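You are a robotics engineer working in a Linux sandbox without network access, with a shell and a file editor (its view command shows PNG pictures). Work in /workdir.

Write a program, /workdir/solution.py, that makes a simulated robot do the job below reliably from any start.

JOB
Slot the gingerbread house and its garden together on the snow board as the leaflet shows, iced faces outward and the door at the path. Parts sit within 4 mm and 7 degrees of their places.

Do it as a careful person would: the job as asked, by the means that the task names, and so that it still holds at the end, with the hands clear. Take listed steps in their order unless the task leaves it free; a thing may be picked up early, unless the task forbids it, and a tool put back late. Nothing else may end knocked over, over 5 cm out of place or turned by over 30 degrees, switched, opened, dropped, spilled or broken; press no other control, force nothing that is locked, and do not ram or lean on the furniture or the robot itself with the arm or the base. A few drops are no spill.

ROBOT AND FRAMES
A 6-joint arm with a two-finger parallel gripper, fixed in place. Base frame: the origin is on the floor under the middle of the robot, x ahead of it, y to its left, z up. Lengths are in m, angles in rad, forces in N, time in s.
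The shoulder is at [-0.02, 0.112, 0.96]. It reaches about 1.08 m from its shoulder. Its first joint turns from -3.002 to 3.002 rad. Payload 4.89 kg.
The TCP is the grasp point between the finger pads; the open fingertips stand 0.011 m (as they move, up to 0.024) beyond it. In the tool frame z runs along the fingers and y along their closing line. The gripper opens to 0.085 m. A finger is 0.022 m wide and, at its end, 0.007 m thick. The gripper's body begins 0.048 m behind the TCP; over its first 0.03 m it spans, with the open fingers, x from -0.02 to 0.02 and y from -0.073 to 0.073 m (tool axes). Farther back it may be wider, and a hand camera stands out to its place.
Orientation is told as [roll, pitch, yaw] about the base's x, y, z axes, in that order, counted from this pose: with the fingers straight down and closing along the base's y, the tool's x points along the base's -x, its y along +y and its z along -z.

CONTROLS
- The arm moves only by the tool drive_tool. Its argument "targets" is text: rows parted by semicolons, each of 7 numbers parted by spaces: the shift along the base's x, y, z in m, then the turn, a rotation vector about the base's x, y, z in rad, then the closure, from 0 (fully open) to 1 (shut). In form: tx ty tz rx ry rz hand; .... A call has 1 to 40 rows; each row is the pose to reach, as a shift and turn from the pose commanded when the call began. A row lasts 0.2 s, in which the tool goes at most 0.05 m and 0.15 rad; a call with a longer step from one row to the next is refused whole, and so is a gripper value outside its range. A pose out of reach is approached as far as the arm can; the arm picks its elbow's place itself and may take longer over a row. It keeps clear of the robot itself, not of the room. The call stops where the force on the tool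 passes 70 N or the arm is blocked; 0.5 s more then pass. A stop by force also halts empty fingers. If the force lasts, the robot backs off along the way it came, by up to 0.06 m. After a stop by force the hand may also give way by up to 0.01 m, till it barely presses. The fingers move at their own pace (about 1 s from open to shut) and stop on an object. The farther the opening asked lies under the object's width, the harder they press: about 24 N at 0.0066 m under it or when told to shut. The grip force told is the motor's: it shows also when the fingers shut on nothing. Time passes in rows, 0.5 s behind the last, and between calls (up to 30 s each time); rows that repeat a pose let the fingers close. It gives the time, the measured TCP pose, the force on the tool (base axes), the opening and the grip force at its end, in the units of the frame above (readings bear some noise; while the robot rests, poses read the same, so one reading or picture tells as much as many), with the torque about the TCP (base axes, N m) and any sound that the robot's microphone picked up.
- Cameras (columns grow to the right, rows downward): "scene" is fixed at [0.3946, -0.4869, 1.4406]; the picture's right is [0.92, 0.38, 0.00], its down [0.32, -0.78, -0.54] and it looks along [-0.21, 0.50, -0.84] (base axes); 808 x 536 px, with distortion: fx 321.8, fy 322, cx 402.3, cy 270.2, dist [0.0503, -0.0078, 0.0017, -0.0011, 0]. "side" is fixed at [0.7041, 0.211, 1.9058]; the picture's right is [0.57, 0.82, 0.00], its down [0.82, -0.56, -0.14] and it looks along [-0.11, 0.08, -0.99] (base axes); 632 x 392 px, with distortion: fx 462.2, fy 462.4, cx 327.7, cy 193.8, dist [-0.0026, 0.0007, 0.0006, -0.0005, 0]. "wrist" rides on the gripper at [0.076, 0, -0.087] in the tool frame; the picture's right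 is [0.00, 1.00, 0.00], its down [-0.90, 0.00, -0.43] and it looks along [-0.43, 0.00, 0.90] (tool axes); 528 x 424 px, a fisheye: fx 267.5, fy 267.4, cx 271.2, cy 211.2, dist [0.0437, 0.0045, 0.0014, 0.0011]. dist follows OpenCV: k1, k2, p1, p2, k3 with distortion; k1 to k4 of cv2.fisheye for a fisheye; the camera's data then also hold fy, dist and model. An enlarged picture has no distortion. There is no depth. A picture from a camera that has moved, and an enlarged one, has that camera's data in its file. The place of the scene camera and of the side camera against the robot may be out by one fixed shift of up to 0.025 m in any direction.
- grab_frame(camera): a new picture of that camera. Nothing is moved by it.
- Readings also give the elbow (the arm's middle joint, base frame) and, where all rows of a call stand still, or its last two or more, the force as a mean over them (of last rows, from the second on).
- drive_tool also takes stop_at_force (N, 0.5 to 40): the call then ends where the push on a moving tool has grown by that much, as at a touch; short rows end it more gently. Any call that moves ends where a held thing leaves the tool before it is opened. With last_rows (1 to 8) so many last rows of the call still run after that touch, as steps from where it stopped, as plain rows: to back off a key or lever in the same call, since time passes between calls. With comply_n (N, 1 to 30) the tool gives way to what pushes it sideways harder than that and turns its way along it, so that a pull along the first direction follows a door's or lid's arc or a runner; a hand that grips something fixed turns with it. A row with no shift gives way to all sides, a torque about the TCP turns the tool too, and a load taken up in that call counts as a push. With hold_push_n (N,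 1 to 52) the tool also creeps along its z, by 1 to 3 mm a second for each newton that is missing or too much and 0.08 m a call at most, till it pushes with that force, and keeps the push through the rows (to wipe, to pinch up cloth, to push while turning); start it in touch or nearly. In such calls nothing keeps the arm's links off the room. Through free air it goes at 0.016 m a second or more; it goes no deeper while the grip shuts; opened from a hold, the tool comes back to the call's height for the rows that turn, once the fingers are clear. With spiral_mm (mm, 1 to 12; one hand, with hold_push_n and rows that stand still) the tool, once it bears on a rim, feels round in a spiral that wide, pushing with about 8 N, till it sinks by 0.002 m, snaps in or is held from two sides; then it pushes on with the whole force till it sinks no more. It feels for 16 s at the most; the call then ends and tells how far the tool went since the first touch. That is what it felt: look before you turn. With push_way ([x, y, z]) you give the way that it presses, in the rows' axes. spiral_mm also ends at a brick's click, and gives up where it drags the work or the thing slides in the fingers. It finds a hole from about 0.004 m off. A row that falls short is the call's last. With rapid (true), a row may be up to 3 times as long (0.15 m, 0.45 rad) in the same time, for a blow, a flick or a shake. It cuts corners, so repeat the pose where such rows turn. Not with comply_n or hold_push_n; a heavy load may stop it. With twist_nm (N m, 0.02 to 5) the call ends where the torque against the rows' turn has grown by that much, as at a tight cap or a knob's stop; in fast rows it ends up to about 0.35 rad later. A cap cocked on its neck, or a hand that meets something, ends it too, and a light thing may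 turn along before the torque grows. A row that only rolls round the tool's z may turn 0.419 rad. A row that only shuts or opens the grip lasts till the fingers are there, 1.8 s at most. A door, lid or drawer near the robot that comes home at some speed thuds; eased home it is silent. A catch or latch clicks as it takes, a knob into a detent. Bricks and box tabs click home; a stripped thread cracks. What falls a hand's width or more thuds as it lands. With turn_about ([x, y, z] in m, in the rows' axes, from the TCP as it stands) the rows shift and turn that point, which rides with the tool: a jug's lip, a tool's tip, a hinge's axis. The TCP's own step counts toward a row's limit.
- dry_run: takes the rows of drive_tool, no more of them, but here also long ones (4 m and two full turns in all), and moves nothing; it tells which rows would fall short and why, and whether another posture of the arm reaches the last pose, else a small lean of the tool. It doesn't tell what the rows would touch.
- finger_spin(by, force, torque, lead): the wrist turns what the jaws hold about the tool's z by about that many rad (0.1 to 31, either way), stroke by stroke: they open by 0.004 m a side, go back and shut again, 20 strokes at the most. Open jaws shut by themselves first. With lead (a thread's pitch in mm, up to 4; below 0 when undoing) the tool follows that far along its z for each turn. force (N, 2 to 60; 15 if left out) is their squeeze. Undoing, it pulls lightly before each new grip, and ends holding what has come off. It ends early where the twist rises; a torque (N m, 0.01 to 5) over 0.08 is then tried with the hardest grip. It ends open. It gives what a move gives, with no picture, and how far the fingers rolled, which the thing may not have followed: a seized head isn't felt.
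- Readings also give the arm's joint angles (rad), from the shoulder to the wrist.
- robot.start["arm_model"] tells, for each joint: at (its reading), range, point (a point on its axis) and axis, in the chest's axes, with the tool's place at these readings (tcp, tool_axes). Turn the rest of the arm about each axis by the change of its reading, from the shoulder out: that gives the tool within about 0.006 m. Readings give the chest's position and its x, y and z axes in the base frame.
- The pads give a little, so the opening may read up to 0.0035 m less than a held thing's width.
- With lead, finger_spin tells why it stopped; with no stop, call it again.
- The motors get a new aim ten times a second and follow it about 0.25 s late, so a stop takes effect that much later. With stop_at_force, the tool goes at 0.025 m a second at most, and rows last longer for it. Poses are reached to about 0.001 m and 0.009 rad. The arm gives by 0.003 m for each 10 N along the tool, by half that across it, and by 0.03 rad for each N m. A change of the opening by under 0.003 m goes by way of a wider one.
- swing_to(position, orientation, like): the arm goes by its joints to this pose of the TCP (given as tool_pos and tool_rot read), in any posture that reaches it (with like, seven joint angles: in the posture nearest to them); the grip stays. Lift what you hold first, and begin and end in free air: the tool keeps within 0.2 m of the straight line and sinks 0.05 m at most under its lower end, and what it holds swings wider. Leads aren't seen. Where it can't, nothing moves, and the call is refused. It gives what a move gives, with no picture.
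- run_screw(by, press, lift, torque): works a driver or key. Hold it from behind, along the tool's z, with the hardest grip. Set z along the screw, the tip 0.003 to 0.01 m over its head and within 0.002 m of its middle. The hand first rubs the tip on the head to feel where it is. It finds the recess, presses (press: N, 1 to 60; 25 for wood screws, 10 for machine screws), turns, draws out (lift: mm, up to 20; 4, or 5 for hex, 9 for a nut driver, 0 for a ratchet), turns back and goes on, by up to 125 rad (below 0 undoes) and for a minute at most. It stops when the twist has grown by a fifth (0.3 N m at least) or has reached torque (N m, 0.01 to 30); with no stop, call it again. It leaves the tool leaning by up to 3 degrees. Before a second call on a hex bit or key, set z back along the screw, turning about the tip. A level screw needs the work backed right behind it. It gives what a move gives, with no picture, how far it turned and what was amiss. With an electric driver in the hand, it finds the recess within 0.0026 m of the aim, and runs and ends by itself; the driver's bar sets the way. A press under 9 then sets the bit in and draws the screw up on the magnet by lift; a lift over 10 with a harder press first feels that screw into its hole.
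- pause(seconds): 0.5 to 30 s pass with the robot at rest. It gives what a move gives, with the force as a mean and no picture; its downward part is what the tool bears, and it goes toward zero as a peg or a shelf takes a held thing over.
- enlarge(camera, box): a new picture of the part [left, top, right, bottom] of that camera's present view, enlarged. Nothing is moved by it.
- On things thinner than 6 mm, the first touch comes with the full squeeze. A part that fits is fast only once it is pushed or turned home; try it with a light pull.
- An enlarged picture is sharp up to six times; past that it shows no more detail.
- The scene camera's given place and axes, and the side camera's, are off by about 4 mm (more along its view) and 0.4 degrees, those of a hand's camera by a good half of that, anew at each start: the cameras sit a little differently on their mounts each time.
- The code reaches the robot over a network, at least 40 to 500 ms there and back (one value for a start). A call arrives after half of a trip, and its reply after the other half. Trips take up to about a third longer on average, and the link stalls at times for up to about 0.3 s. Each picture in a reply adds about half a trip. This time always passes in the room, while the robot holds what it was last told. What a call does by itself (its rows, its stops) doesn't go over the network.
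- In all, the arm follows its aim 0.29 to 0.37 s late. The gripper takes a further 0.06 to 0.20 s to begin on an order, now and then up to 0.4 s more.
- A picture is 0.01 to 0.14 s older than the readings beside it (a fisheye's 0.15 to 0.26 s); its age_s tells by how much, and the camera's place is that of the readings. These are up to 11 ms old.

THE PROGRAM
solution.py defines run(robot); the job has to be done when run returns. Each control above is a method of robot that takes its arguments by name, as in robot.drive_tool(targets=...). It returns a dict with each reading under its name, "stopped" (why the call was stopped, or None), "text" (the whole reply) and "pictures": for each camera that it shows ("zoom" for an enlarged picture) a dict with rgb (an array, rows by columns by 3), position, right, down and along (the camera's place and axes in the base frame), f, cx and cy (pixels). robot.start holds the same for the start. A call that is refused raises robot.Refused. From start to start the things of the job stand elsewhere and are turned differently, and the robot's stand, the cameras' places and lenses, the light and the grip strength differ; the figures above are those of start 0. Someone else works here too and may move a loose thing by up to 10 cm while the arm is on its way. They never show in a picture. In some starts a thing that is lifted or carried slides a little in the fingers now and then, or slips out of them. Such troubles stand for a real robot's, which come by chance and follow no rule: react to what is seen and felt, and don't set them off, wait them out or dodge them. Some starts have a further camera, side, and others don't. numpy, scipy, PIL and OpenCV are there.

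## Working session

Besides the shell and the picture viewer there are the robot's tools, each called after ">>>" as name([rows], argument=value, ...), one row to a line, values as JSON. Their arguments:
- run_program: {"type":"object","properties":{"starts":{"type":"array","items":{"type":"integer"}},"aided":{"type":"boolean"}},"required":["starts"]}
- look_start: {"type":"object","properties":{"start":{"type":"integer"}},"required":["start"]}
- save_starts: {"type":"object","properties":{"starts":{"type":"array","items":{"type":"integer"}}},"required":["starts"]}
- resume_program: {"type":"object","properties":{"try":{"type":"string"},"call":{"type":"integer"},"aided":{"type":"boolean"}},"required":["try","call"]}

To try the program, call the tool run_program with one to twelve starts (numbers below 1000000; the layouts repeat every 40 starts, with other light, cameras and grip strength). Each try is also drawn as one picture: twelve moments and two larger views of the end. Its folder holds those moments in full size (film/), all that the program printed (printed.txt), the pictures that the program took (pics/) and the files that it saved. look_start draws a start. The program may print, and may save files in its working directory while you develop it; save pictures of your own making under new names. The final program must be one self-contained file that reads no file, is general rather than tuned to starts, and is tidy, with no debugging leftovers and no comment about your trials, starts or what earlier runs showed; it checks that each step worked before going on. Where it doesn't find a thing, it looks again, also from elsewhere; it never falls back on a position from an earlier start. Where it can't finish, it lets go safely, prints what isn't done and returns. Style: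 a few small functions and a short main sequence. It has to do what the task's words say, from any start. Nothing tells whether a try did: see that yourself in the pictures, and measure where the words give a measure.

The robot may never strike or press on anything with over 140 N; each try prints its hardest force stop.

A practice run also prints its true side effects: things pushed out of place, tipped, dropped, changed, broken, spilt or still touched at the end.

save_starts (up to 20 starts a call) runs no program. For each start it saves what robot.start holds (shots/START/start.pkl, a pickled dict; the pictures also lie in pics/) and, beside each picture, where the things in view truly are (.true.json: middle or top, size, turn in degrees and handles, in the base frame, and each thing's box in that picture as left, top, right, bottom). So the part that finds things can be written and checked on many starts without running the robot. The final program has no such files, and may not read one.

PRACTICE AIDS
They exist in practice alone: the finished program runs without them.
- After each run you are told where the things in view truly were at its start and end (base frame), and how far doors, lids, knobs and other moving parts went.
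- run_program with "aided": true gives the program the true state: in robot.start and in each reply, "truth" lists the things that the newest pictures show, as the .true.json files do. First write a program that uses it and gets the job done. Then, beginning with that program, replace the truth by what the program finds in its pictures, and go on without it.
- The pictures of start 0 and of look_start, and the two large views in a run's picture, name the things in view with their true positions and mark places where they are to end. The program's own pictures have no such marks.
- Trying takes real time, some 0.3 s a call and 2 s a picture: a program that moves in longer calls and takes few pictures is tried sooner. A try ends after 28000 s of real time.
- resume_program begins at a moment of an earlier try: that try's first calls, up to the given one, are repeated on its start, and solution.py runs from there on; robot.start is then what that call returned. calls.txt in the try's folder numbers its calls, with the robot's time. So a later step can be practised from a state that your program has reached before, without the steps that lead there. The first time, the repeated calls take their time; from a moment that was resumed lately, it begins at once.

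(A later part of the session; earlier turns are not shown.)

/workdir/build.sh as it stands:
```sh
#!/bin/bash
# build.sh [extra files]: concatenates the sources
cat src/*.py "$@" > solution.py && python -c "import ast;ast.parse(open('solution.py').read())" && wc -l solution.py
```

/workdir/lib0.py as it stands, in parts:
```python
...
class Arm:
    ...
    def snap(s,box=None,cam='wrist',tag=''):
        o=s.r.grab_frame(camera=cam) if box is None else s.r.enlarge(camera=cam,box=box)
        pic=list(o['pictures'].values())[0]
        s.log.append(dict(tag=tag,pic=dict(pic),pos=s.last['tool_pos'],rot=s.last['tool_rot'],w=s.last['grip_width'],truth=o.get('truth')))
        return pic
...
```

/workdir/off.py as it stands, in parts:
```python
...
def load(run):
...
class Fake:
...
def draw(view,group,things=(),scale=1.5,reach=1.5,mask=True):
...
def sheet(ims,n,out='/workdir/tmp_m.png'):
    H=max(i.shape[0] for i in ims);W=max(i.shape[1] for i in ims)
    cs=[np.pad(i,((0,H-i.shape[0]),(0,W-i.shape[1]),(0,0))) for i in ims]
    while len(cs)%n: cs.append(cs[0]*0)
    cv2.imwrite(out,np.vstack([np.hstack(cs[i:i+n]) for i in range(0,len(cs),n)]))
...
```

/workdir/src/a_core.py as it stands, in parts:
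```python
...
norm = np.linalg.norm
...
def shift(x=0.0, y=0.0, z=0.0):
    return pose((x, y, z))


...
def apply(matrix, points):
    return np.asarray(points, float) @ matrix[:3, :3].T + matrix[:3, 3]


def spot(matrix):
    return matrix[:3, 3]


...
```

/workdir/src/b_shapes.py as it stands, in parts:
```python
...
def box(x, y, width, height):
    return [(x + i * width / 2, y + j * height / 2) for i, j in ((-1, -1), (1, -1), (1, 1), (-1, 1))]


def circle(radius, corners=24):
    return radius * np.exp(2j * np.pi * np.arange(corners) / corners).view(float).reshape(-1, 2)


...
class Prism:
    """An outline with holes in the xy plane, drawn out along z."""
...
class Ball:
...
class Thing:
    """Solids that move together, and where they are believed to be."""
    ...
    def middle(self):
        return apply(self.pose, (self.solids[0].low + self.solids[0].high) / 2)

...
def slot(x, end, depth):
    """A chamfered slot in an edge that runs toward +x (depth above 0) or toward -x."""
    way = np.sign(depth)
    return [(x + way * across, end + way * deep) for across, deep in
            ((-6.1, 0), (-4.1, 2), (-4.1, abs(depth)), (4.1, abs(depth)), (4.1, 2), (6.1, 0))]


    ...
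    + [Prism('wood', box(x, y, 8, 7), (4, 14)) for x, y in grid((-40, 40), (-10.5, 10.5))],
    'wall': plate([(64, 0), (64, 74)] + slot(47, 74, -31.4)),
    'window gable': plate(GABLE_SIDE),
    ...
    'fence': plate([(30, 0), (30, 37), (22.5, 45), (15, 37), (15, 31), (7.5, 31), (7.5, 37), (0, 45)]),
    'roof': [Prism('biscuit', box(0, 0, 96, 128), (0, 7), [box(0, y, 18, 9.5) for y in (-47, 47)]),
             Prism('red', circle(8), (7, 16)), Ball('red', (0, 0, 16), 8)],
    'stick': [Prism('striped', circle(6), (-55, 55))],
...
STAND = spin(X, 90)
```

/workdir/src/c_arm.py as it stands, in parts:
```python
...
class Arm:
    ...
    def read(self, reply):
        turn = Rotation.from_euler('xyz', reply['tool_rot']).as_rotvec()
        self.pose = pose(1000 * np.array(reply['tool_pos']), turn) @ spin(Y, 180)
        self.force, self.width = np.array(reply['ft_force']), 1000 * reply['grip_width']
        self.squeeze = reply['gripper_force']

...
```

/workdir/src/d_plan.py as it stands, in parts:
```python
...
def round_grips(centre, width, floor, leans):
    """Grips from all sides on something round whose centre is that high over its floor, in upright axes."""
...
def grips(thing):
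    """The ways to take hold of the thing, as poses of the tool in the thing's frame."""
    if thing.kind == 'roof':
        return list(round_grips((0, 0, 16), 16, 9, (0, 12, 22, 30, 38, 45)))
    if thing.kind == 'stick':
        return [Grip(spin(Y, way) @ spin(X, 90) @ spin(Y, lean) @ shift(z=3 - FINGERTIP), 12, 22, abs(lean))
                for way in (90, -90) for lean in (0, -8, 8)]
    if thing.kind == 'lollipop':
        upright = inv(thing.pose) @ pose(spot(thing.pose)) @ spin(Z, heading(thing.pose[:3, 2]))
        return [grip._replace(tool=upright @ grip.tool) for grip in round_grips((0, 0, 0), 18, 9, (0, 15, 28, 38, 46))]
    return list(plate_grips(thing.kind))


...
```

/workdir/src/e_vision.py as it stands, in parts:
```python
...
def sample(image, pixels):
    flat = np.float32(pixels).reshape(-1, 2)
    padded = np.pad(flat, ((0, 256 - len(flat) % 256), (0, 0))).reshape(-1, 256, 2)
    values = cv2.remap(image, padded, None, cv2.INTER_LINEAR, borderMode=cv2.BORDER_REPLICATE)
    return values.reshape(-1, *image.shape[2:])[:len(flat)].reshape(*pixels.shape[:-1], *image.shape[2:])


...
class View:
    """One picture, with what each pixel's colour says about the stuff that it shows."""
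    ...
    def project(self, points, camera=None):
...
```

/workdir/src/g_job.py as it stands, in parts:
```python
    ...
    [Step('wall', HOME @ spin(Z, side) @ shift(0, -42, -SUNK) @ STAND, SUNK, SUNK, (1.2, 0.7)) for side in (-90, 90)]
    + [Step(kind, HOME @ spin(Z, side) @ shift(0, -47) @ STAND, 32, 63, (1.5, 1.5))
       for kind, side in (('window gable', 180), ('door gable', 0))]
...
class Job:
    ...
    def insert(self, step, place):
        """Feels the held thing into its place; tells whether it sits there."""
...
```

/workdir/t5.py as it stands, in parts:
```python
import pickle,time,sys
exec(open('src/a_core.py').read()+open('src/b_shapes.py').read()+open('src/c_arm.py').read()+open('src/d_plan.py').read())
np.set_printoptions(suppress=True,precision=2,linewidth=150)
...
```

>>> run_program(starts=[0], aided=true)

```text
start 0: the program ran to its end; ended at 361 s after 181 calls; force stops 0; side effects: none; picture: runs/011_start0/film.png
truly, at the start (base frame, m): gingerbread side wall middle [0.69, 0.536, 0.782], turned -90.0 degrees; gingerbread door gable middle [0.74, 0.537, 0.801], turned -90.0 degrees; gingerbread roof panel middle [0.587, 0.762, 0.752], turned 35.0 degrees; gingerbread fence middle [0.59, 0.536, 0.767], turned -90.0 degrees; forked fir half middle [0.64, 0.536, 0.783], turned -90.0 degrees; red lollipop middle [0.504, 0.516, 0.746], turned 148.0 degrees; gingerbread side wall middle [0.679, 0.067, 0.782], turned -86.0 degrees; gingerbread window gable middle [0.729, 0.07, 0.801], turned -86.0 degrees; gingerbread roof panel middle [0.678, -0.165, 0.752], turned 33.0 degrees; gingerbread fence middle [0.58, 0.06, 0.767], turned -86.0 degrees; pointed fir half middle [0.63, 0.063, 0.785], turned -86.0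 degrees; red lollipop middle [0.652, -0.027, 0.746], turned -152.0 degrees; peppermint stick middle [0.559, -0.127, 0.754], turned -13.0 degrees; grooved snow board middle [0.64, 0.3, 0.748], turned -90.0 degrees; biscuit rack middle [0.665, 0.536, 0.748], turned -90.0 degrees
truly, at the end (base frame, m): gingerbread side wall middle [0.674, 0.364, 0.782], turned 180.0 degrees; gingerbread door gable middle [0.626, 0.322, 0.812], turned -90.0 degrees; gingerbread roof panel middle [0.586, 0.763, 0.752], turned 35.0 degrees; gingerbread fence middle [0.59, 0.536, 0.767], turned -90.0 degrees; forked fir half middle [0.64, 0.536, 0.783], turned -90.0 degrees; red lollipop middle [0.504, 0.516, 0.746], turned 148.0 degrees; gingerbread side wall middle [0.674, 0.28, 0.782], turned 0.0 degrees; gingerbread window gable middle [0.721, 0.322, 0.812], turned 90.0 degrees; gingerbread roof panel middle [0.678, -0.165, 0.752], turned 33.0 degrees; gingerbread fence middle [0.58, 0.06, 0.767], turned -86.0 degrees; pointed fir half middle [0.63, 0.063, 0.785], turned -86.0 degrees; red lollipop middle [0.652, -0.027, 0.746], turned -152.0 degrees; peppermint stick middle [0.559, -0.127, 0.754], turned -13.0 degrees; biscuit rack middle [0.665, 0.536, 0.748], turned -90.0 degrees
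rue at [-0.17  0.85  0.62] [-0.24 -0.27 -0.08] dF [-0.1  1.3  0.4]
[113 t229] check_hold moved [ 0.11  0.97 -0.29] [ 0.08  0.02 -0.09] w 7.1 sq 21.5 belief-true [-0.2  0.1  0.6] tilt 1
[113 t229] sits True [-0.03  1.67  0.29] [-0.14 -0.11 -0.16] belief-true [-0.2  0.1  0.6] tilt 1
[116 t234] sits True [ 0.1   1.61 -0.15] [ 0.14  0.55 -0.53] belief-true [ 1.  -0.4  1.6] tilt 0
[116 t234] do DONE door gable cpu 2
[116 t234] direct roof [587.7 763.4 743.7] yaw 35.1: lean 12>33 cpu 1.0
[120 t249] check_place True moved [-1.66 -0.83 -0.78] [ 0.   -0.02  0.1 ] belief-true [-0.2 -0.2 -0.6] tilt 0
[123 t255] close_on False width 18.2 squeeze 19.3 force [ 0.  -0.6  0.1]
[125 t258] direct roof [586.8 761.8 742.9] yaw 35.2: lean 12>33 cpu 1.1
[127 t261] check_place True moved [-0.04 -0.11 -0.02] [-0.   -0.01  0.01] belief-true [-0.2 -0.4 -0.6] tilt 0
[132 t270] close_on False width 18.2 squeeze 18.8 force [0.8 0.1 0.3]
[134 t274] direct roof [586.9 761.6 742.9] yaw 35.2: lean 12>33 cpu 1.1
[136 t277] check_place True moved [-0.03 -0.01 -0.12] [-0.   -0.01  0.01] belief-true [-0.2 -0.4 -0.7] tilt 0
[140 t285] close_on False width 18.4 squeeze 18.5 force [ 0.1 -1.2  0.1]
[142 t289] direct roof [586.8 761.6 742.8] yaw 35.2: lean 12>33 cpu 1.1
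[144 t292] check_place True moved [ 0.13 -0.7   0.01] [-0.01 -0.    0.  ] belief-true [-0.7 -0.9 -0.7] tilt 0
[148 t300] close_on False width 18.3 squeeze 19.7 force [-0.2  0.8  0. ]
[150 t304] direct roof [587.3 761.1 742.8] yaw 35.2: lean 12>33 cpu 1.0
[152 t306] check_place True moved [-0.17  0.31  0.14] [-0.01  0.    0.01] belief-true [ 0.  -0.7 -0.6] tilt 0
[156 t314] close_on False width 18.3 squeeze 19.3 force [-0.8  0.3 -0.8]
[158 t317] direct roof [587.  761.3 742.9] yaw 35.2: lean 12>33 cpu 1.1
[160 t320] check_place True moved [ 0.25 -0.15 -0.2 ] [ 0.   -0.01  0.03] belief-true [-0.7 -0.7 -0.8] tilt 0
[163 t327] close_on False width 18.4 squeeze 19.2 force [-0.1  0.1 -0.1]
[165 t331] direct roof [587.3 761.3 742.7] yaw 35.2: lean 12>33 cpu 1.2
[167 t334] check_place True moved [-0.04 -0.75 -0.08] [-0.   -0.01  0.07] belief-true [-0.3 -0.3 -0.8] tilt 0
[171 t342] close_on False width 18.4 squeeze 19.5 force [ 0.2 -0.2  1.4]
[173 t346] direct roof [587.7 760.7 742.7] yaw 35.3: lean 12>33 cpu 1.2
[175 t349] check_place True moved [-0.07  3.45 -0.13] [-0.01 -0.01 -0.01] belief-true [-0.3 -0.6 -1. ] tilt 0
[179 t357] close_on False width 18.5 squeeze 19.4 force [ 0.6  0.7 -0.1]
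Stopped: the roof could not be put in its place
```

```bash
cd /workdir; head -70 runs/011_start0/printed.txt
```

```text
[25 t43] survey scene True mount [-11.9  -6.1  -9.9] cpu 20
    board [640.  300.2 748. ] yaw -90.0
    rack [655.1  65.4 747.7] yaw -86.1
    rack [665.2 536.2 747.6] yaw -89.7
    leaflet [948.  375.1 872.5] yaw 8.9
    roof [ 678.6 -166.2  743.6] yaw 32.4
    roof [587.7 763.4 743.7] yaw 35.1
    stick [ 559.  -127.   755.5] yaw 76.8
    rest [ 559. -127.  742.] yaw 76.8
    lollipop [513.9 532.4 749.8] yaw 58.3
    lollipop [667.8 -36.7 749. ] yaw -32.0
[25 t43] direct wall [690.1 536.4 781.7] yaw -89.7: lean 0>0 cpu 0.2
[27 t66] check_place True moved [-0.28  0.54  0.5 ] [-0.47  0.19  0.32] belief-true [-0.1  0.8  0.2] tilt 0
[32 t76] close_on True width 6.9 squeeze 22.3 force [-0.9  0.4 -0.7]
[38 t93] check_hold moved [-0.19  0.47  0.54] [-0.73 -0.13 -0.42] w 6.9 sq 22.0 belief-true [ 0.4 -0.3  0.1] tilt 1
[44 t103] lower True at [ 0.24  8.11 -0.63] [-0.04 -0.07 -0.1 ] dF [-0.5  1.8  0.5]
[45 t106] lower True at [ 0.5   0.82 -0.66] [ 0.19 -0.13  0.02] dF [-0.2 -1.7 -0.9]
[47 t106] check_hold moved [ 0.17 -0.34 -0.29] [0.14 0.06 0.09] w 6.9 sq 22.0 belief-true [ 0.3 -0.4  0.3] tilt 0
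[47 t106] sits True [ 0.75  0.36 -0.83] [0.28 0.05 0.05] belief-true [ 0.3 -0.4  0.3] tilt 0
[50 t111] sits True [ 0.62  0.02 -1.03] [ 0.16  0.06 -1.03] belief-true [-0.3 -0.7 -0. ] tilt 0
[50 t111] do DONE wall cpu 3
[50 t111] direct wall [679.9  67.1 781.8] yaw -86.1: lean 0>0 cpu 0.3
[52 t116] check_place True moved [-0.74 -0.33  1.25] [-0.06 -0.14  0.78] belief-true [-0.4  1.2 -0.6] tilt 0
[56 t124] close_on True width 7.1 squeeze 21.5 force [ 0.1  0.2 -0.5]
[60 t132] check_hold moved [0.37 2.45 0.64] [-0.11 -0.06 -0.98] w 6.8 sq 21.6 belief-true [ 0.  -1.   1.6] tilt 1
[63 t138] lower True at [-0.55  8.44  0.18] [ 0.   -0.01  0.08] dF [-0.3 -0.6 -0.8]
[64 t141] lower True at [-0.31  1.54  0.41] [ 0.06 -0.01 -0.03] dF [-0.6  0.3  3.1]
[66 t141] check_hold moved [ 0.29 -1.14  0.23] [-0.18  0.17 -0.09] w 6.8 sq 21.5 belief-true [-0.1 -0.1  0.4] tilt 0
[66 t141] sits True [-0.13  0.42  0.36] [-0.06  0.18 -0.15] belief-true [-0.1 -0.1  0.4] tilt 0
[69 t146] sits True [0.53 0.38 0.2 ] [-0.03 -0.06  0.8 ] belief-true [-0.   0.   0.3] tilt 0
[69 t146] do DONE wall cpu 2
[69 t146] direct window gable [728.7  70.7 800.7] yaw -86.2: lean 0>0 cpu 0.3
[71 t151] check_place True moved [ 1.06 -0.09 -0.07] [-0.06 -0.01 -0.08] belief-true [-0.1 -0.4 -0.4] tilt 0
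[75 t159] close_on True width 6.7 squeeze 22.0 force [-0.4 -0.5 -0.4]
[80 t170] check_hold moved [-1.89  1.6   0.22] [-0.12 -0.4  -0.31] w 6.7 sq 21.7 belief-true [-0.3 -1.   1.1] tilt 0
[86 t183] lower True at [-0.44 30.4   0.11] [-0.   -0.11  0.12] dF [-0.4 -1.5 -0.4]
[87 t187] lower True at [-0.66  1.5   0.01] [-0.   -0.11  0.  ] dF [1.  1.3 2.3]
[89 t187] check_hold moved [ 0.02  0.03 -0.05] [0.07 0.05 0.  ] w 6.7 sq 21.6 belief-true [ 0.1 -0.4  1.5] tilt 0
[89 t187] sits True [-0.63  1.59  0.1 ] [ 0.05  0.08 -0.04] belief-true [ 0.1 -0.4  1.5] tilt 0
[92 t192] sits True [-0.56  0.64  0.52] [-0.01  0.53  0.1 ] belief-true [ 0.5 -0.5  0.6] tilt 0
[92 t192] do DONE window gable cpu 2
[92 t192] direct door gable [740.2 536.5 801.3] yaw -89.6: lean 0>0 cpu 0.2
[94 t195] check_place True moved [-1.03 -0.46 -0.4 ] [ 0.24 -0.04  0.32] belief-true [ 0.4  0.8 -0.2] tilt 0
[100 t206] close_on True width 7.1 squeeze 21.4 force [ 0.3  0.8 -0.5]
[104 t212] check_hold moved [1.55 0.7  0.1 ] [-0.13 -0.17  0.06] w 7.1 sq 21.3 belief-true [0.7 0.1 0.3] tilt 1
[110 t225] lower True at [-0.37 29.35  0.12] [-0.24 -0.27 -0.08] dF [-0.9 -0.7 -0.6]
[111 t229] lower True at [-0.17  0.85  0.62] [-0.24 -0.27 -0.08] dF [-0.1  1.3  0.4]
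[113 t229] check_hold moved [ 0.11  0.97 -0.29] [ 0.08  0.02 -0.09] w 7.1 sq 21.5 belief-true [-0.2  0.1  0.6] tilt 1
[113 t229] sits True [-0.03  1.67  0.29] [-0.14 -0.11 -0.16] belief-true [-0.2  0.1  0.6] tilt 1
[116 t234] sits True [ 0.1   1.61 -0.15] [ 0.14  0.55 -0.53] belief-true [ 1.  -0.4  1.6] tilt 0
[116 t234] do DONE door gable cpu 2
[116 t234] direct roof [587.7 763.4 743.7] yaw 35.1: lean 12>33 cpu 1.0
[120 t249] check_place True moved [-1.66 -0.83 -0.78] [ 0.   -0.02  0.1 ] belief-true [-0.2 -0.2 -0.6] tilt 0
[123 t255] close_on False width 18.2 squeeze 19.3 force [ 0.  -0.6  0.1]
[125 t258] direct roof [586.8 761.8 742.9] yaw 35.2: lean 12>33 cpu 1.1
[127 t261] check_place True moved [-0.04 -0.11 -0.02] [-0.   -0.01  0.01] belief-true [-0.2 -0.4 -0.6] tilt 0
[132 t270] close_on False width 18.2 squeeze 18.8 force [0.8 0.1 0.3]
[134 t274] direct roof [586.9 761.6 742.9] yaw 35.2: lean 12>33 cpu 1.1
[136 t277] check_place True moved [-0.03 -0.01 -0.12] [-0.   -0.01  0.01] belief-true [-0.2 -0.4 -0.7] tilt 0
[140 t285] close_on False width 18.4 squeeze 18.5 force [ 0.1 -1.2  0.1]
[142 t289] direct roof [586.8 761.6 742.8] yaw 35.2: lean 12>33 cpu 1.1
[144 t292] check_place True moved [ 0.13 -0.7   0.01] [-0.01 -0.    0.  ] belief-true [-0.7 -0.9 -0.7] tilt 0
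[148 t300] close_on False width 18.3 squeeze 19.7 force [-0.2  0.8  0. ]
[150 t304] direct roof [587.3 761.1 742.8] yaw 35.2: lean 12>33 cpu 1.0
[152 t306] check_place True moved [-0.17  0.31  0.14] [-0.01  0.    0.01] belief-true [ 0.  -0.7 -0.6] tilt 0
[156 t314] close_on False width 18.3 squeeze 19.3 force [-0.8  0.3 -0.8]
[158 t317] direct roof [587.  761.3 742.9] yaw 35.2: lean 12>33 cpu 1.1
[160 t320] check_place True moved [ 0.25 -0.15 -0.2 ] [ 0.   -0.01  0.03] belief-true [-0.7 -0.7 -0.8] tilt 0
[163 t327] close_on False width 18.4 squeeze 19.2 force [-0.1  0.1 -0.1]
[165 t331] direct roof [587.3 761.3 742.7] yaw 35.2: lean 12>33 cpu 1.2
```

View /workdir/runs/011_start0/film.png

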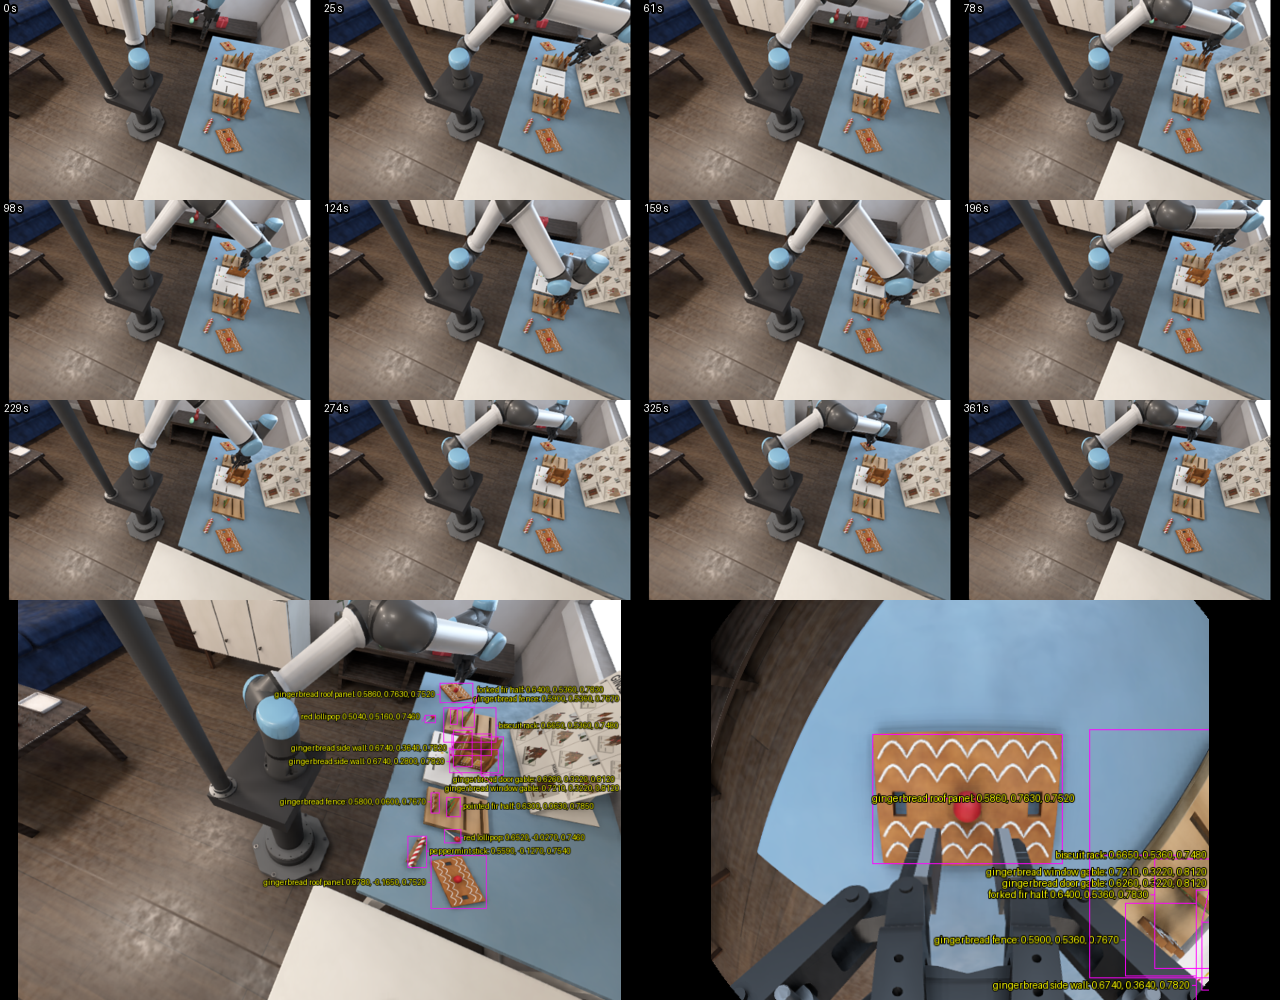

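```bash
cd /workdir; cat >> off.py <<'E'
def snaps(run): return pickle.load(open(f'/workdir/runs/{run}/snaps.pkl','rb'))
def restore(run,snap,L=None):
    """a Job as it was at a snapshot, and the views taken just before it"""
    L=L or load(run); job=Job(Fake(L))
    th=job.things; th+=[Thing(k,p) for k,p,b in snap['things']]
    for t,(k,p,b) in zip(th,snap['things']): t.base=None if b is None else th[b]
    job.board=th[0]; job.wrist.mount,job.scene.mount=snap['wrist'],snap['scene']; job.wrist.balance,job.scene.balance=snap['balance']
    job.planner.table=snap['table']; job.top=Prism('t',snap['top'],(0,2000)); job.hold=snap['hold']; job.held=None if snap['held'] is None else th[snap['held']]
    V=[]
    for name,kw,r in L[1:snap['call']+1]:
        if 'tool_pos' in r: job.arm.read(r)
    job.arm.aim=job.arm.pose; job.arm.opening=job.arm.width
    i=snap['call']
    while L[i][0] in('enlarge','grab_frame'):
        V.insert(0,View(job.wrist if L[i][1]['camera']=='wrist' else job.scene,list(L[i][2]['pictures'].values())[0])); i-=1
    return job,V
E
cat > v1.py <<'E'
# draws the beliefs over the pictures of the snapshots at the given calls: v1.py run call call ...
exec(open('off.py').read())
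run=sys.argv[1]; L=load(run); ims=[]
for c in map(int,sys.argv[2:]):
    sn=[s for s in snaps(run) if s['call']==c][-1]; job,V=restore(run,sn,L)
    for v in V:
        near=[t for t in job.things if t.kind not in('leaflet',) and norm(t.middle()-spot(job.arm.pose))<170]
        ims.append(draw(v,near,job.things,scale=620/v.rgb.shape[1]))
sheet(ims,min(len(ims),2 if len(ims)==4 else 3))
E
python v1.py 011_start0 120 104 113
```

```text
(no output)
```

View /workdir/tmp_m.png

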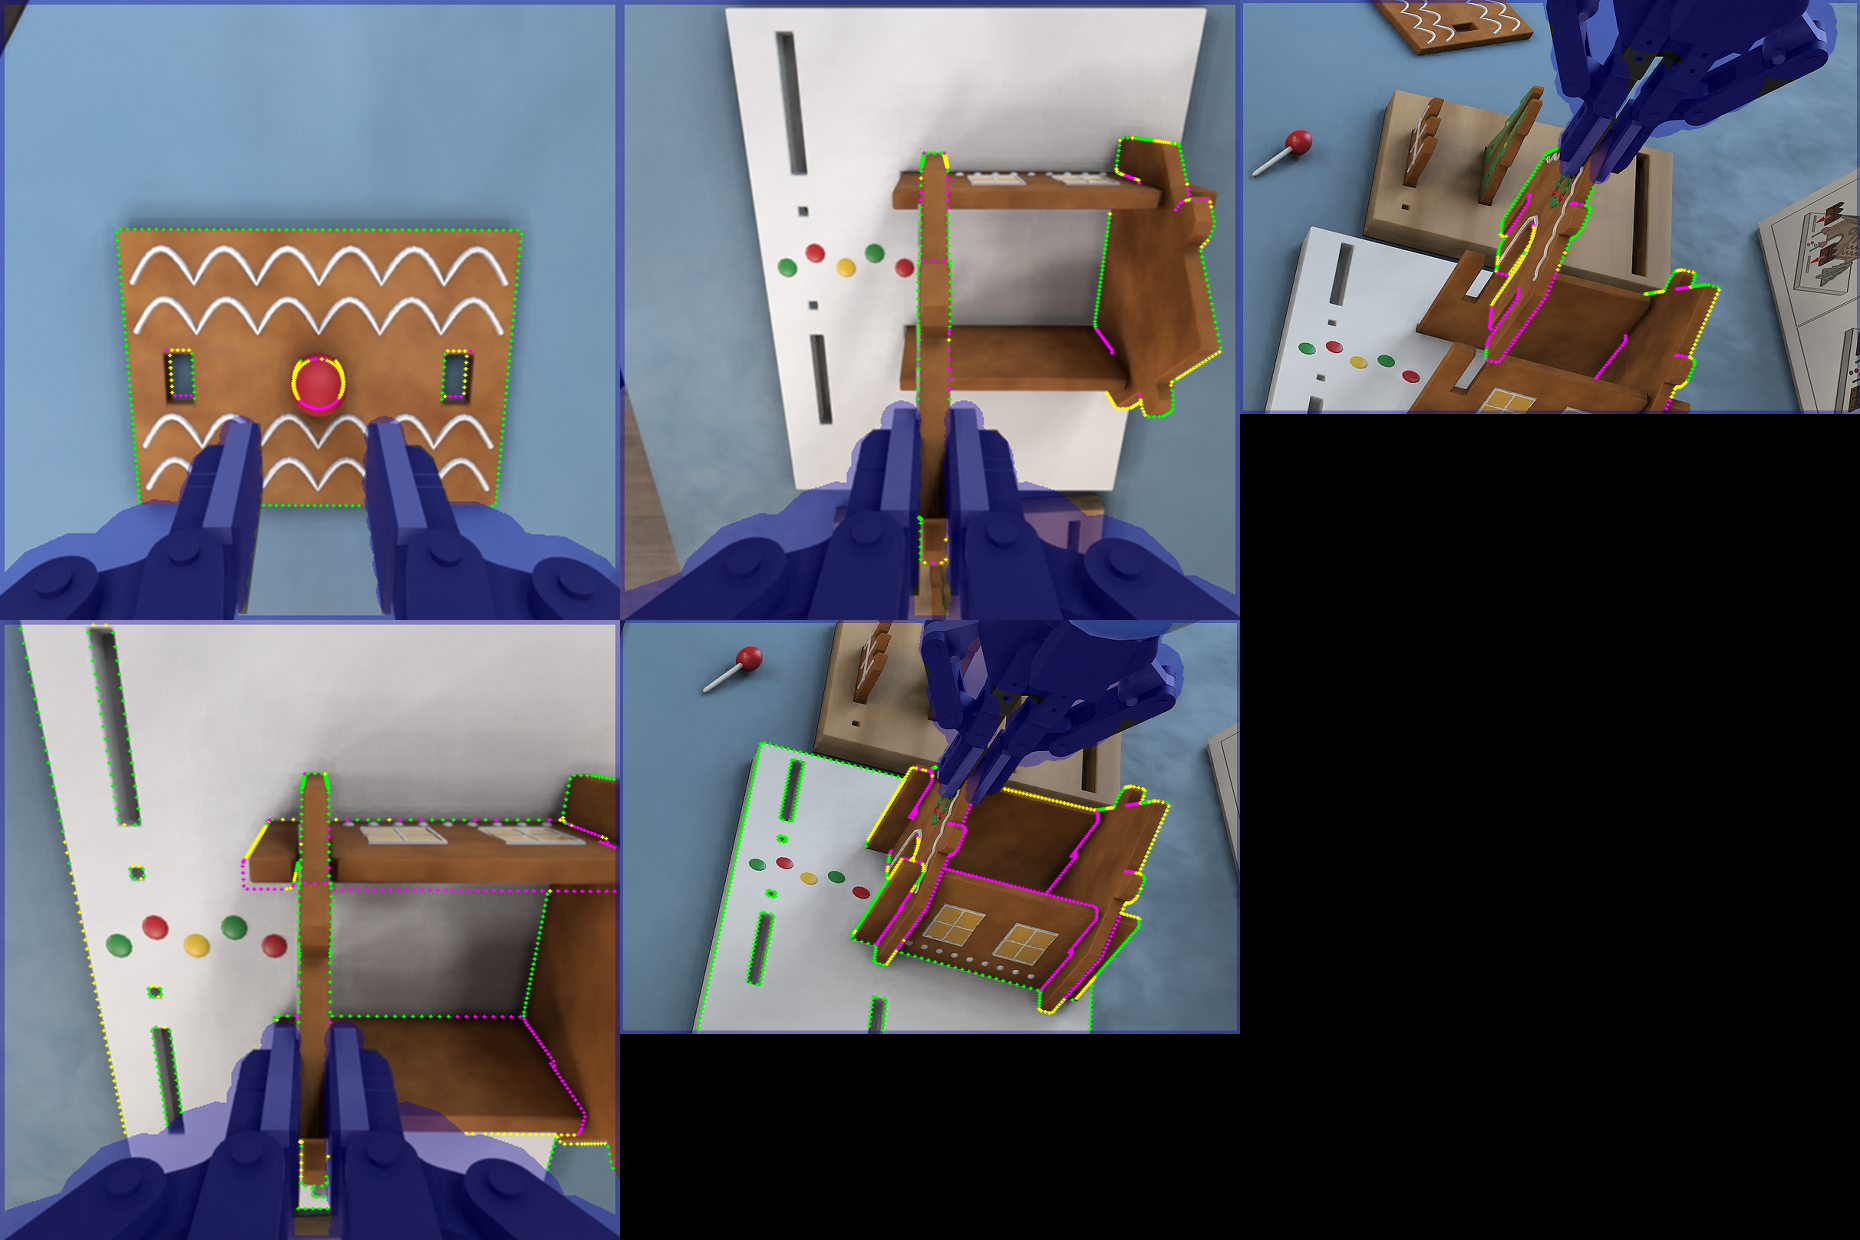

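```bash
cd /workdir; cat > t11.py <<'E'
exec(open('off.py').read())
run='011_start0'; L=load(run)
sn=[s for s in snaps(run) if s['call']==127][-1]; job,V=restore(run,sn,L)
roof=[t for t in job.things if t.kind=='roof'][1]; v=V[0]
ims=[]
for z in (7,0):
    g=np.dstack(np.meshgrid(np.arange(-70,70,.125),np.arange(-20,20,.125),[z]))[:,:,[1,0,2]]
    im=sample(v.rgb,v.project(apply(roof.pose,g)))[:,:,::-1].clip(0,255).astype(np.uint8).copy()
    for y in range(-70,70,5): cv2.line(im,(int((y+70)*8),0),(int((y+70)*8),12),(255,255,255)); cv2.putText(im,str(y),(int((y+70)*8)-8,25),0,.35,(255,255,255))
    for x in range(-20,20,5): cv2.line(im,(0,int((x+20)*8)),(1120,int((x+20)*8)),(255,255,255)) if x in(-10,10) else 0
    for y in (-52,-43,-9,9,43,52): cv2.line(im,(int((y+70)*8),0),(int((y+70)*8),320),(0,255,0))
    ims.append(im)
sheet(ims,1)
E
python t11.py; ls runs/*/pics/*zoom.png | wc -l
```

```text
130
```

View /workdir/tmp_m.png

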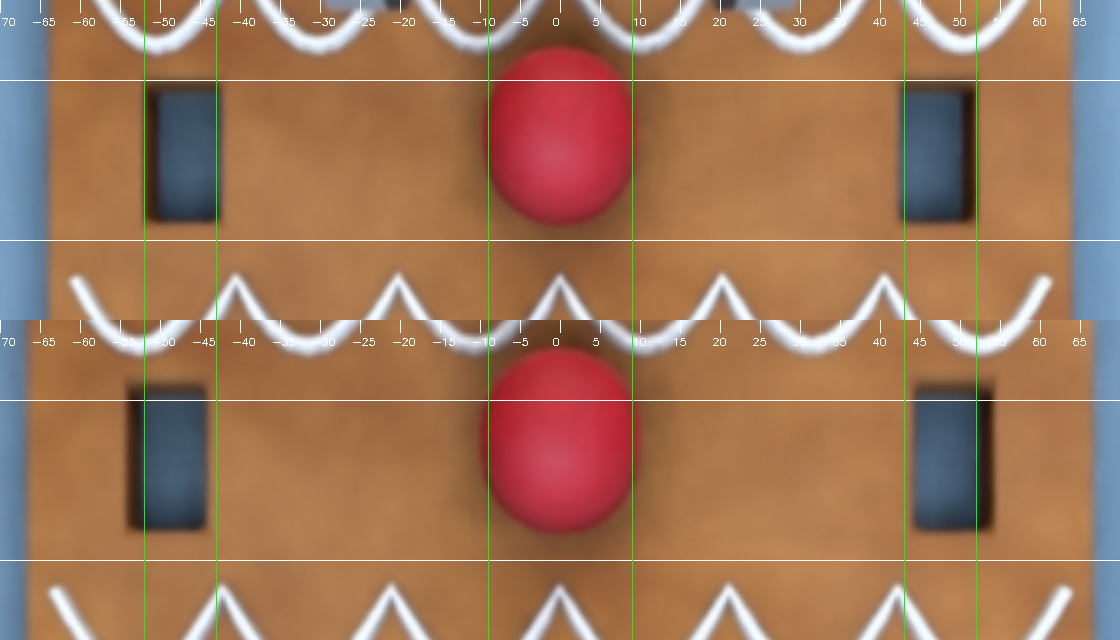

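```bash
cd /workdir; python - <<'E'
p='src/b_shapes.py'; s=open(p).read()
s=s.replace("[box(0, y, 18, 9.5) for y in (-47, 47)]","[box(0, y, 18, 9.6) for y in (-47.2, 47.2)]")
s=s.replace("Prism('red', circle(8), (7, 16)), Ball('red', (0, 0, 16), 8)]","Prism('red', circle(8.5), (7, 15.5)), Ball('red', (0, 0, 15.5), 8.5)]")
s=s.replace("slot(47, 74, -31.4)","slot(47.2, 74, -31.4)")
open(p,'w').write(s)
p='src/d_plan.py'; s=open(p).read()
s=s.replace("round_grips((0, 0, 16), 16, 9,","round_grips((0, 0, 15.5), 18, 8.5,")
open(p,'w').write(s)
p='src/g_job.py'; s=open(p).read()
s=s.replace("shift(0, -47) @ STAND","shift(0, -47.2) @ STAND")
open(p,'w').write(s)
E
./build.sh dev.py
```

```text
1222 solution.py
```

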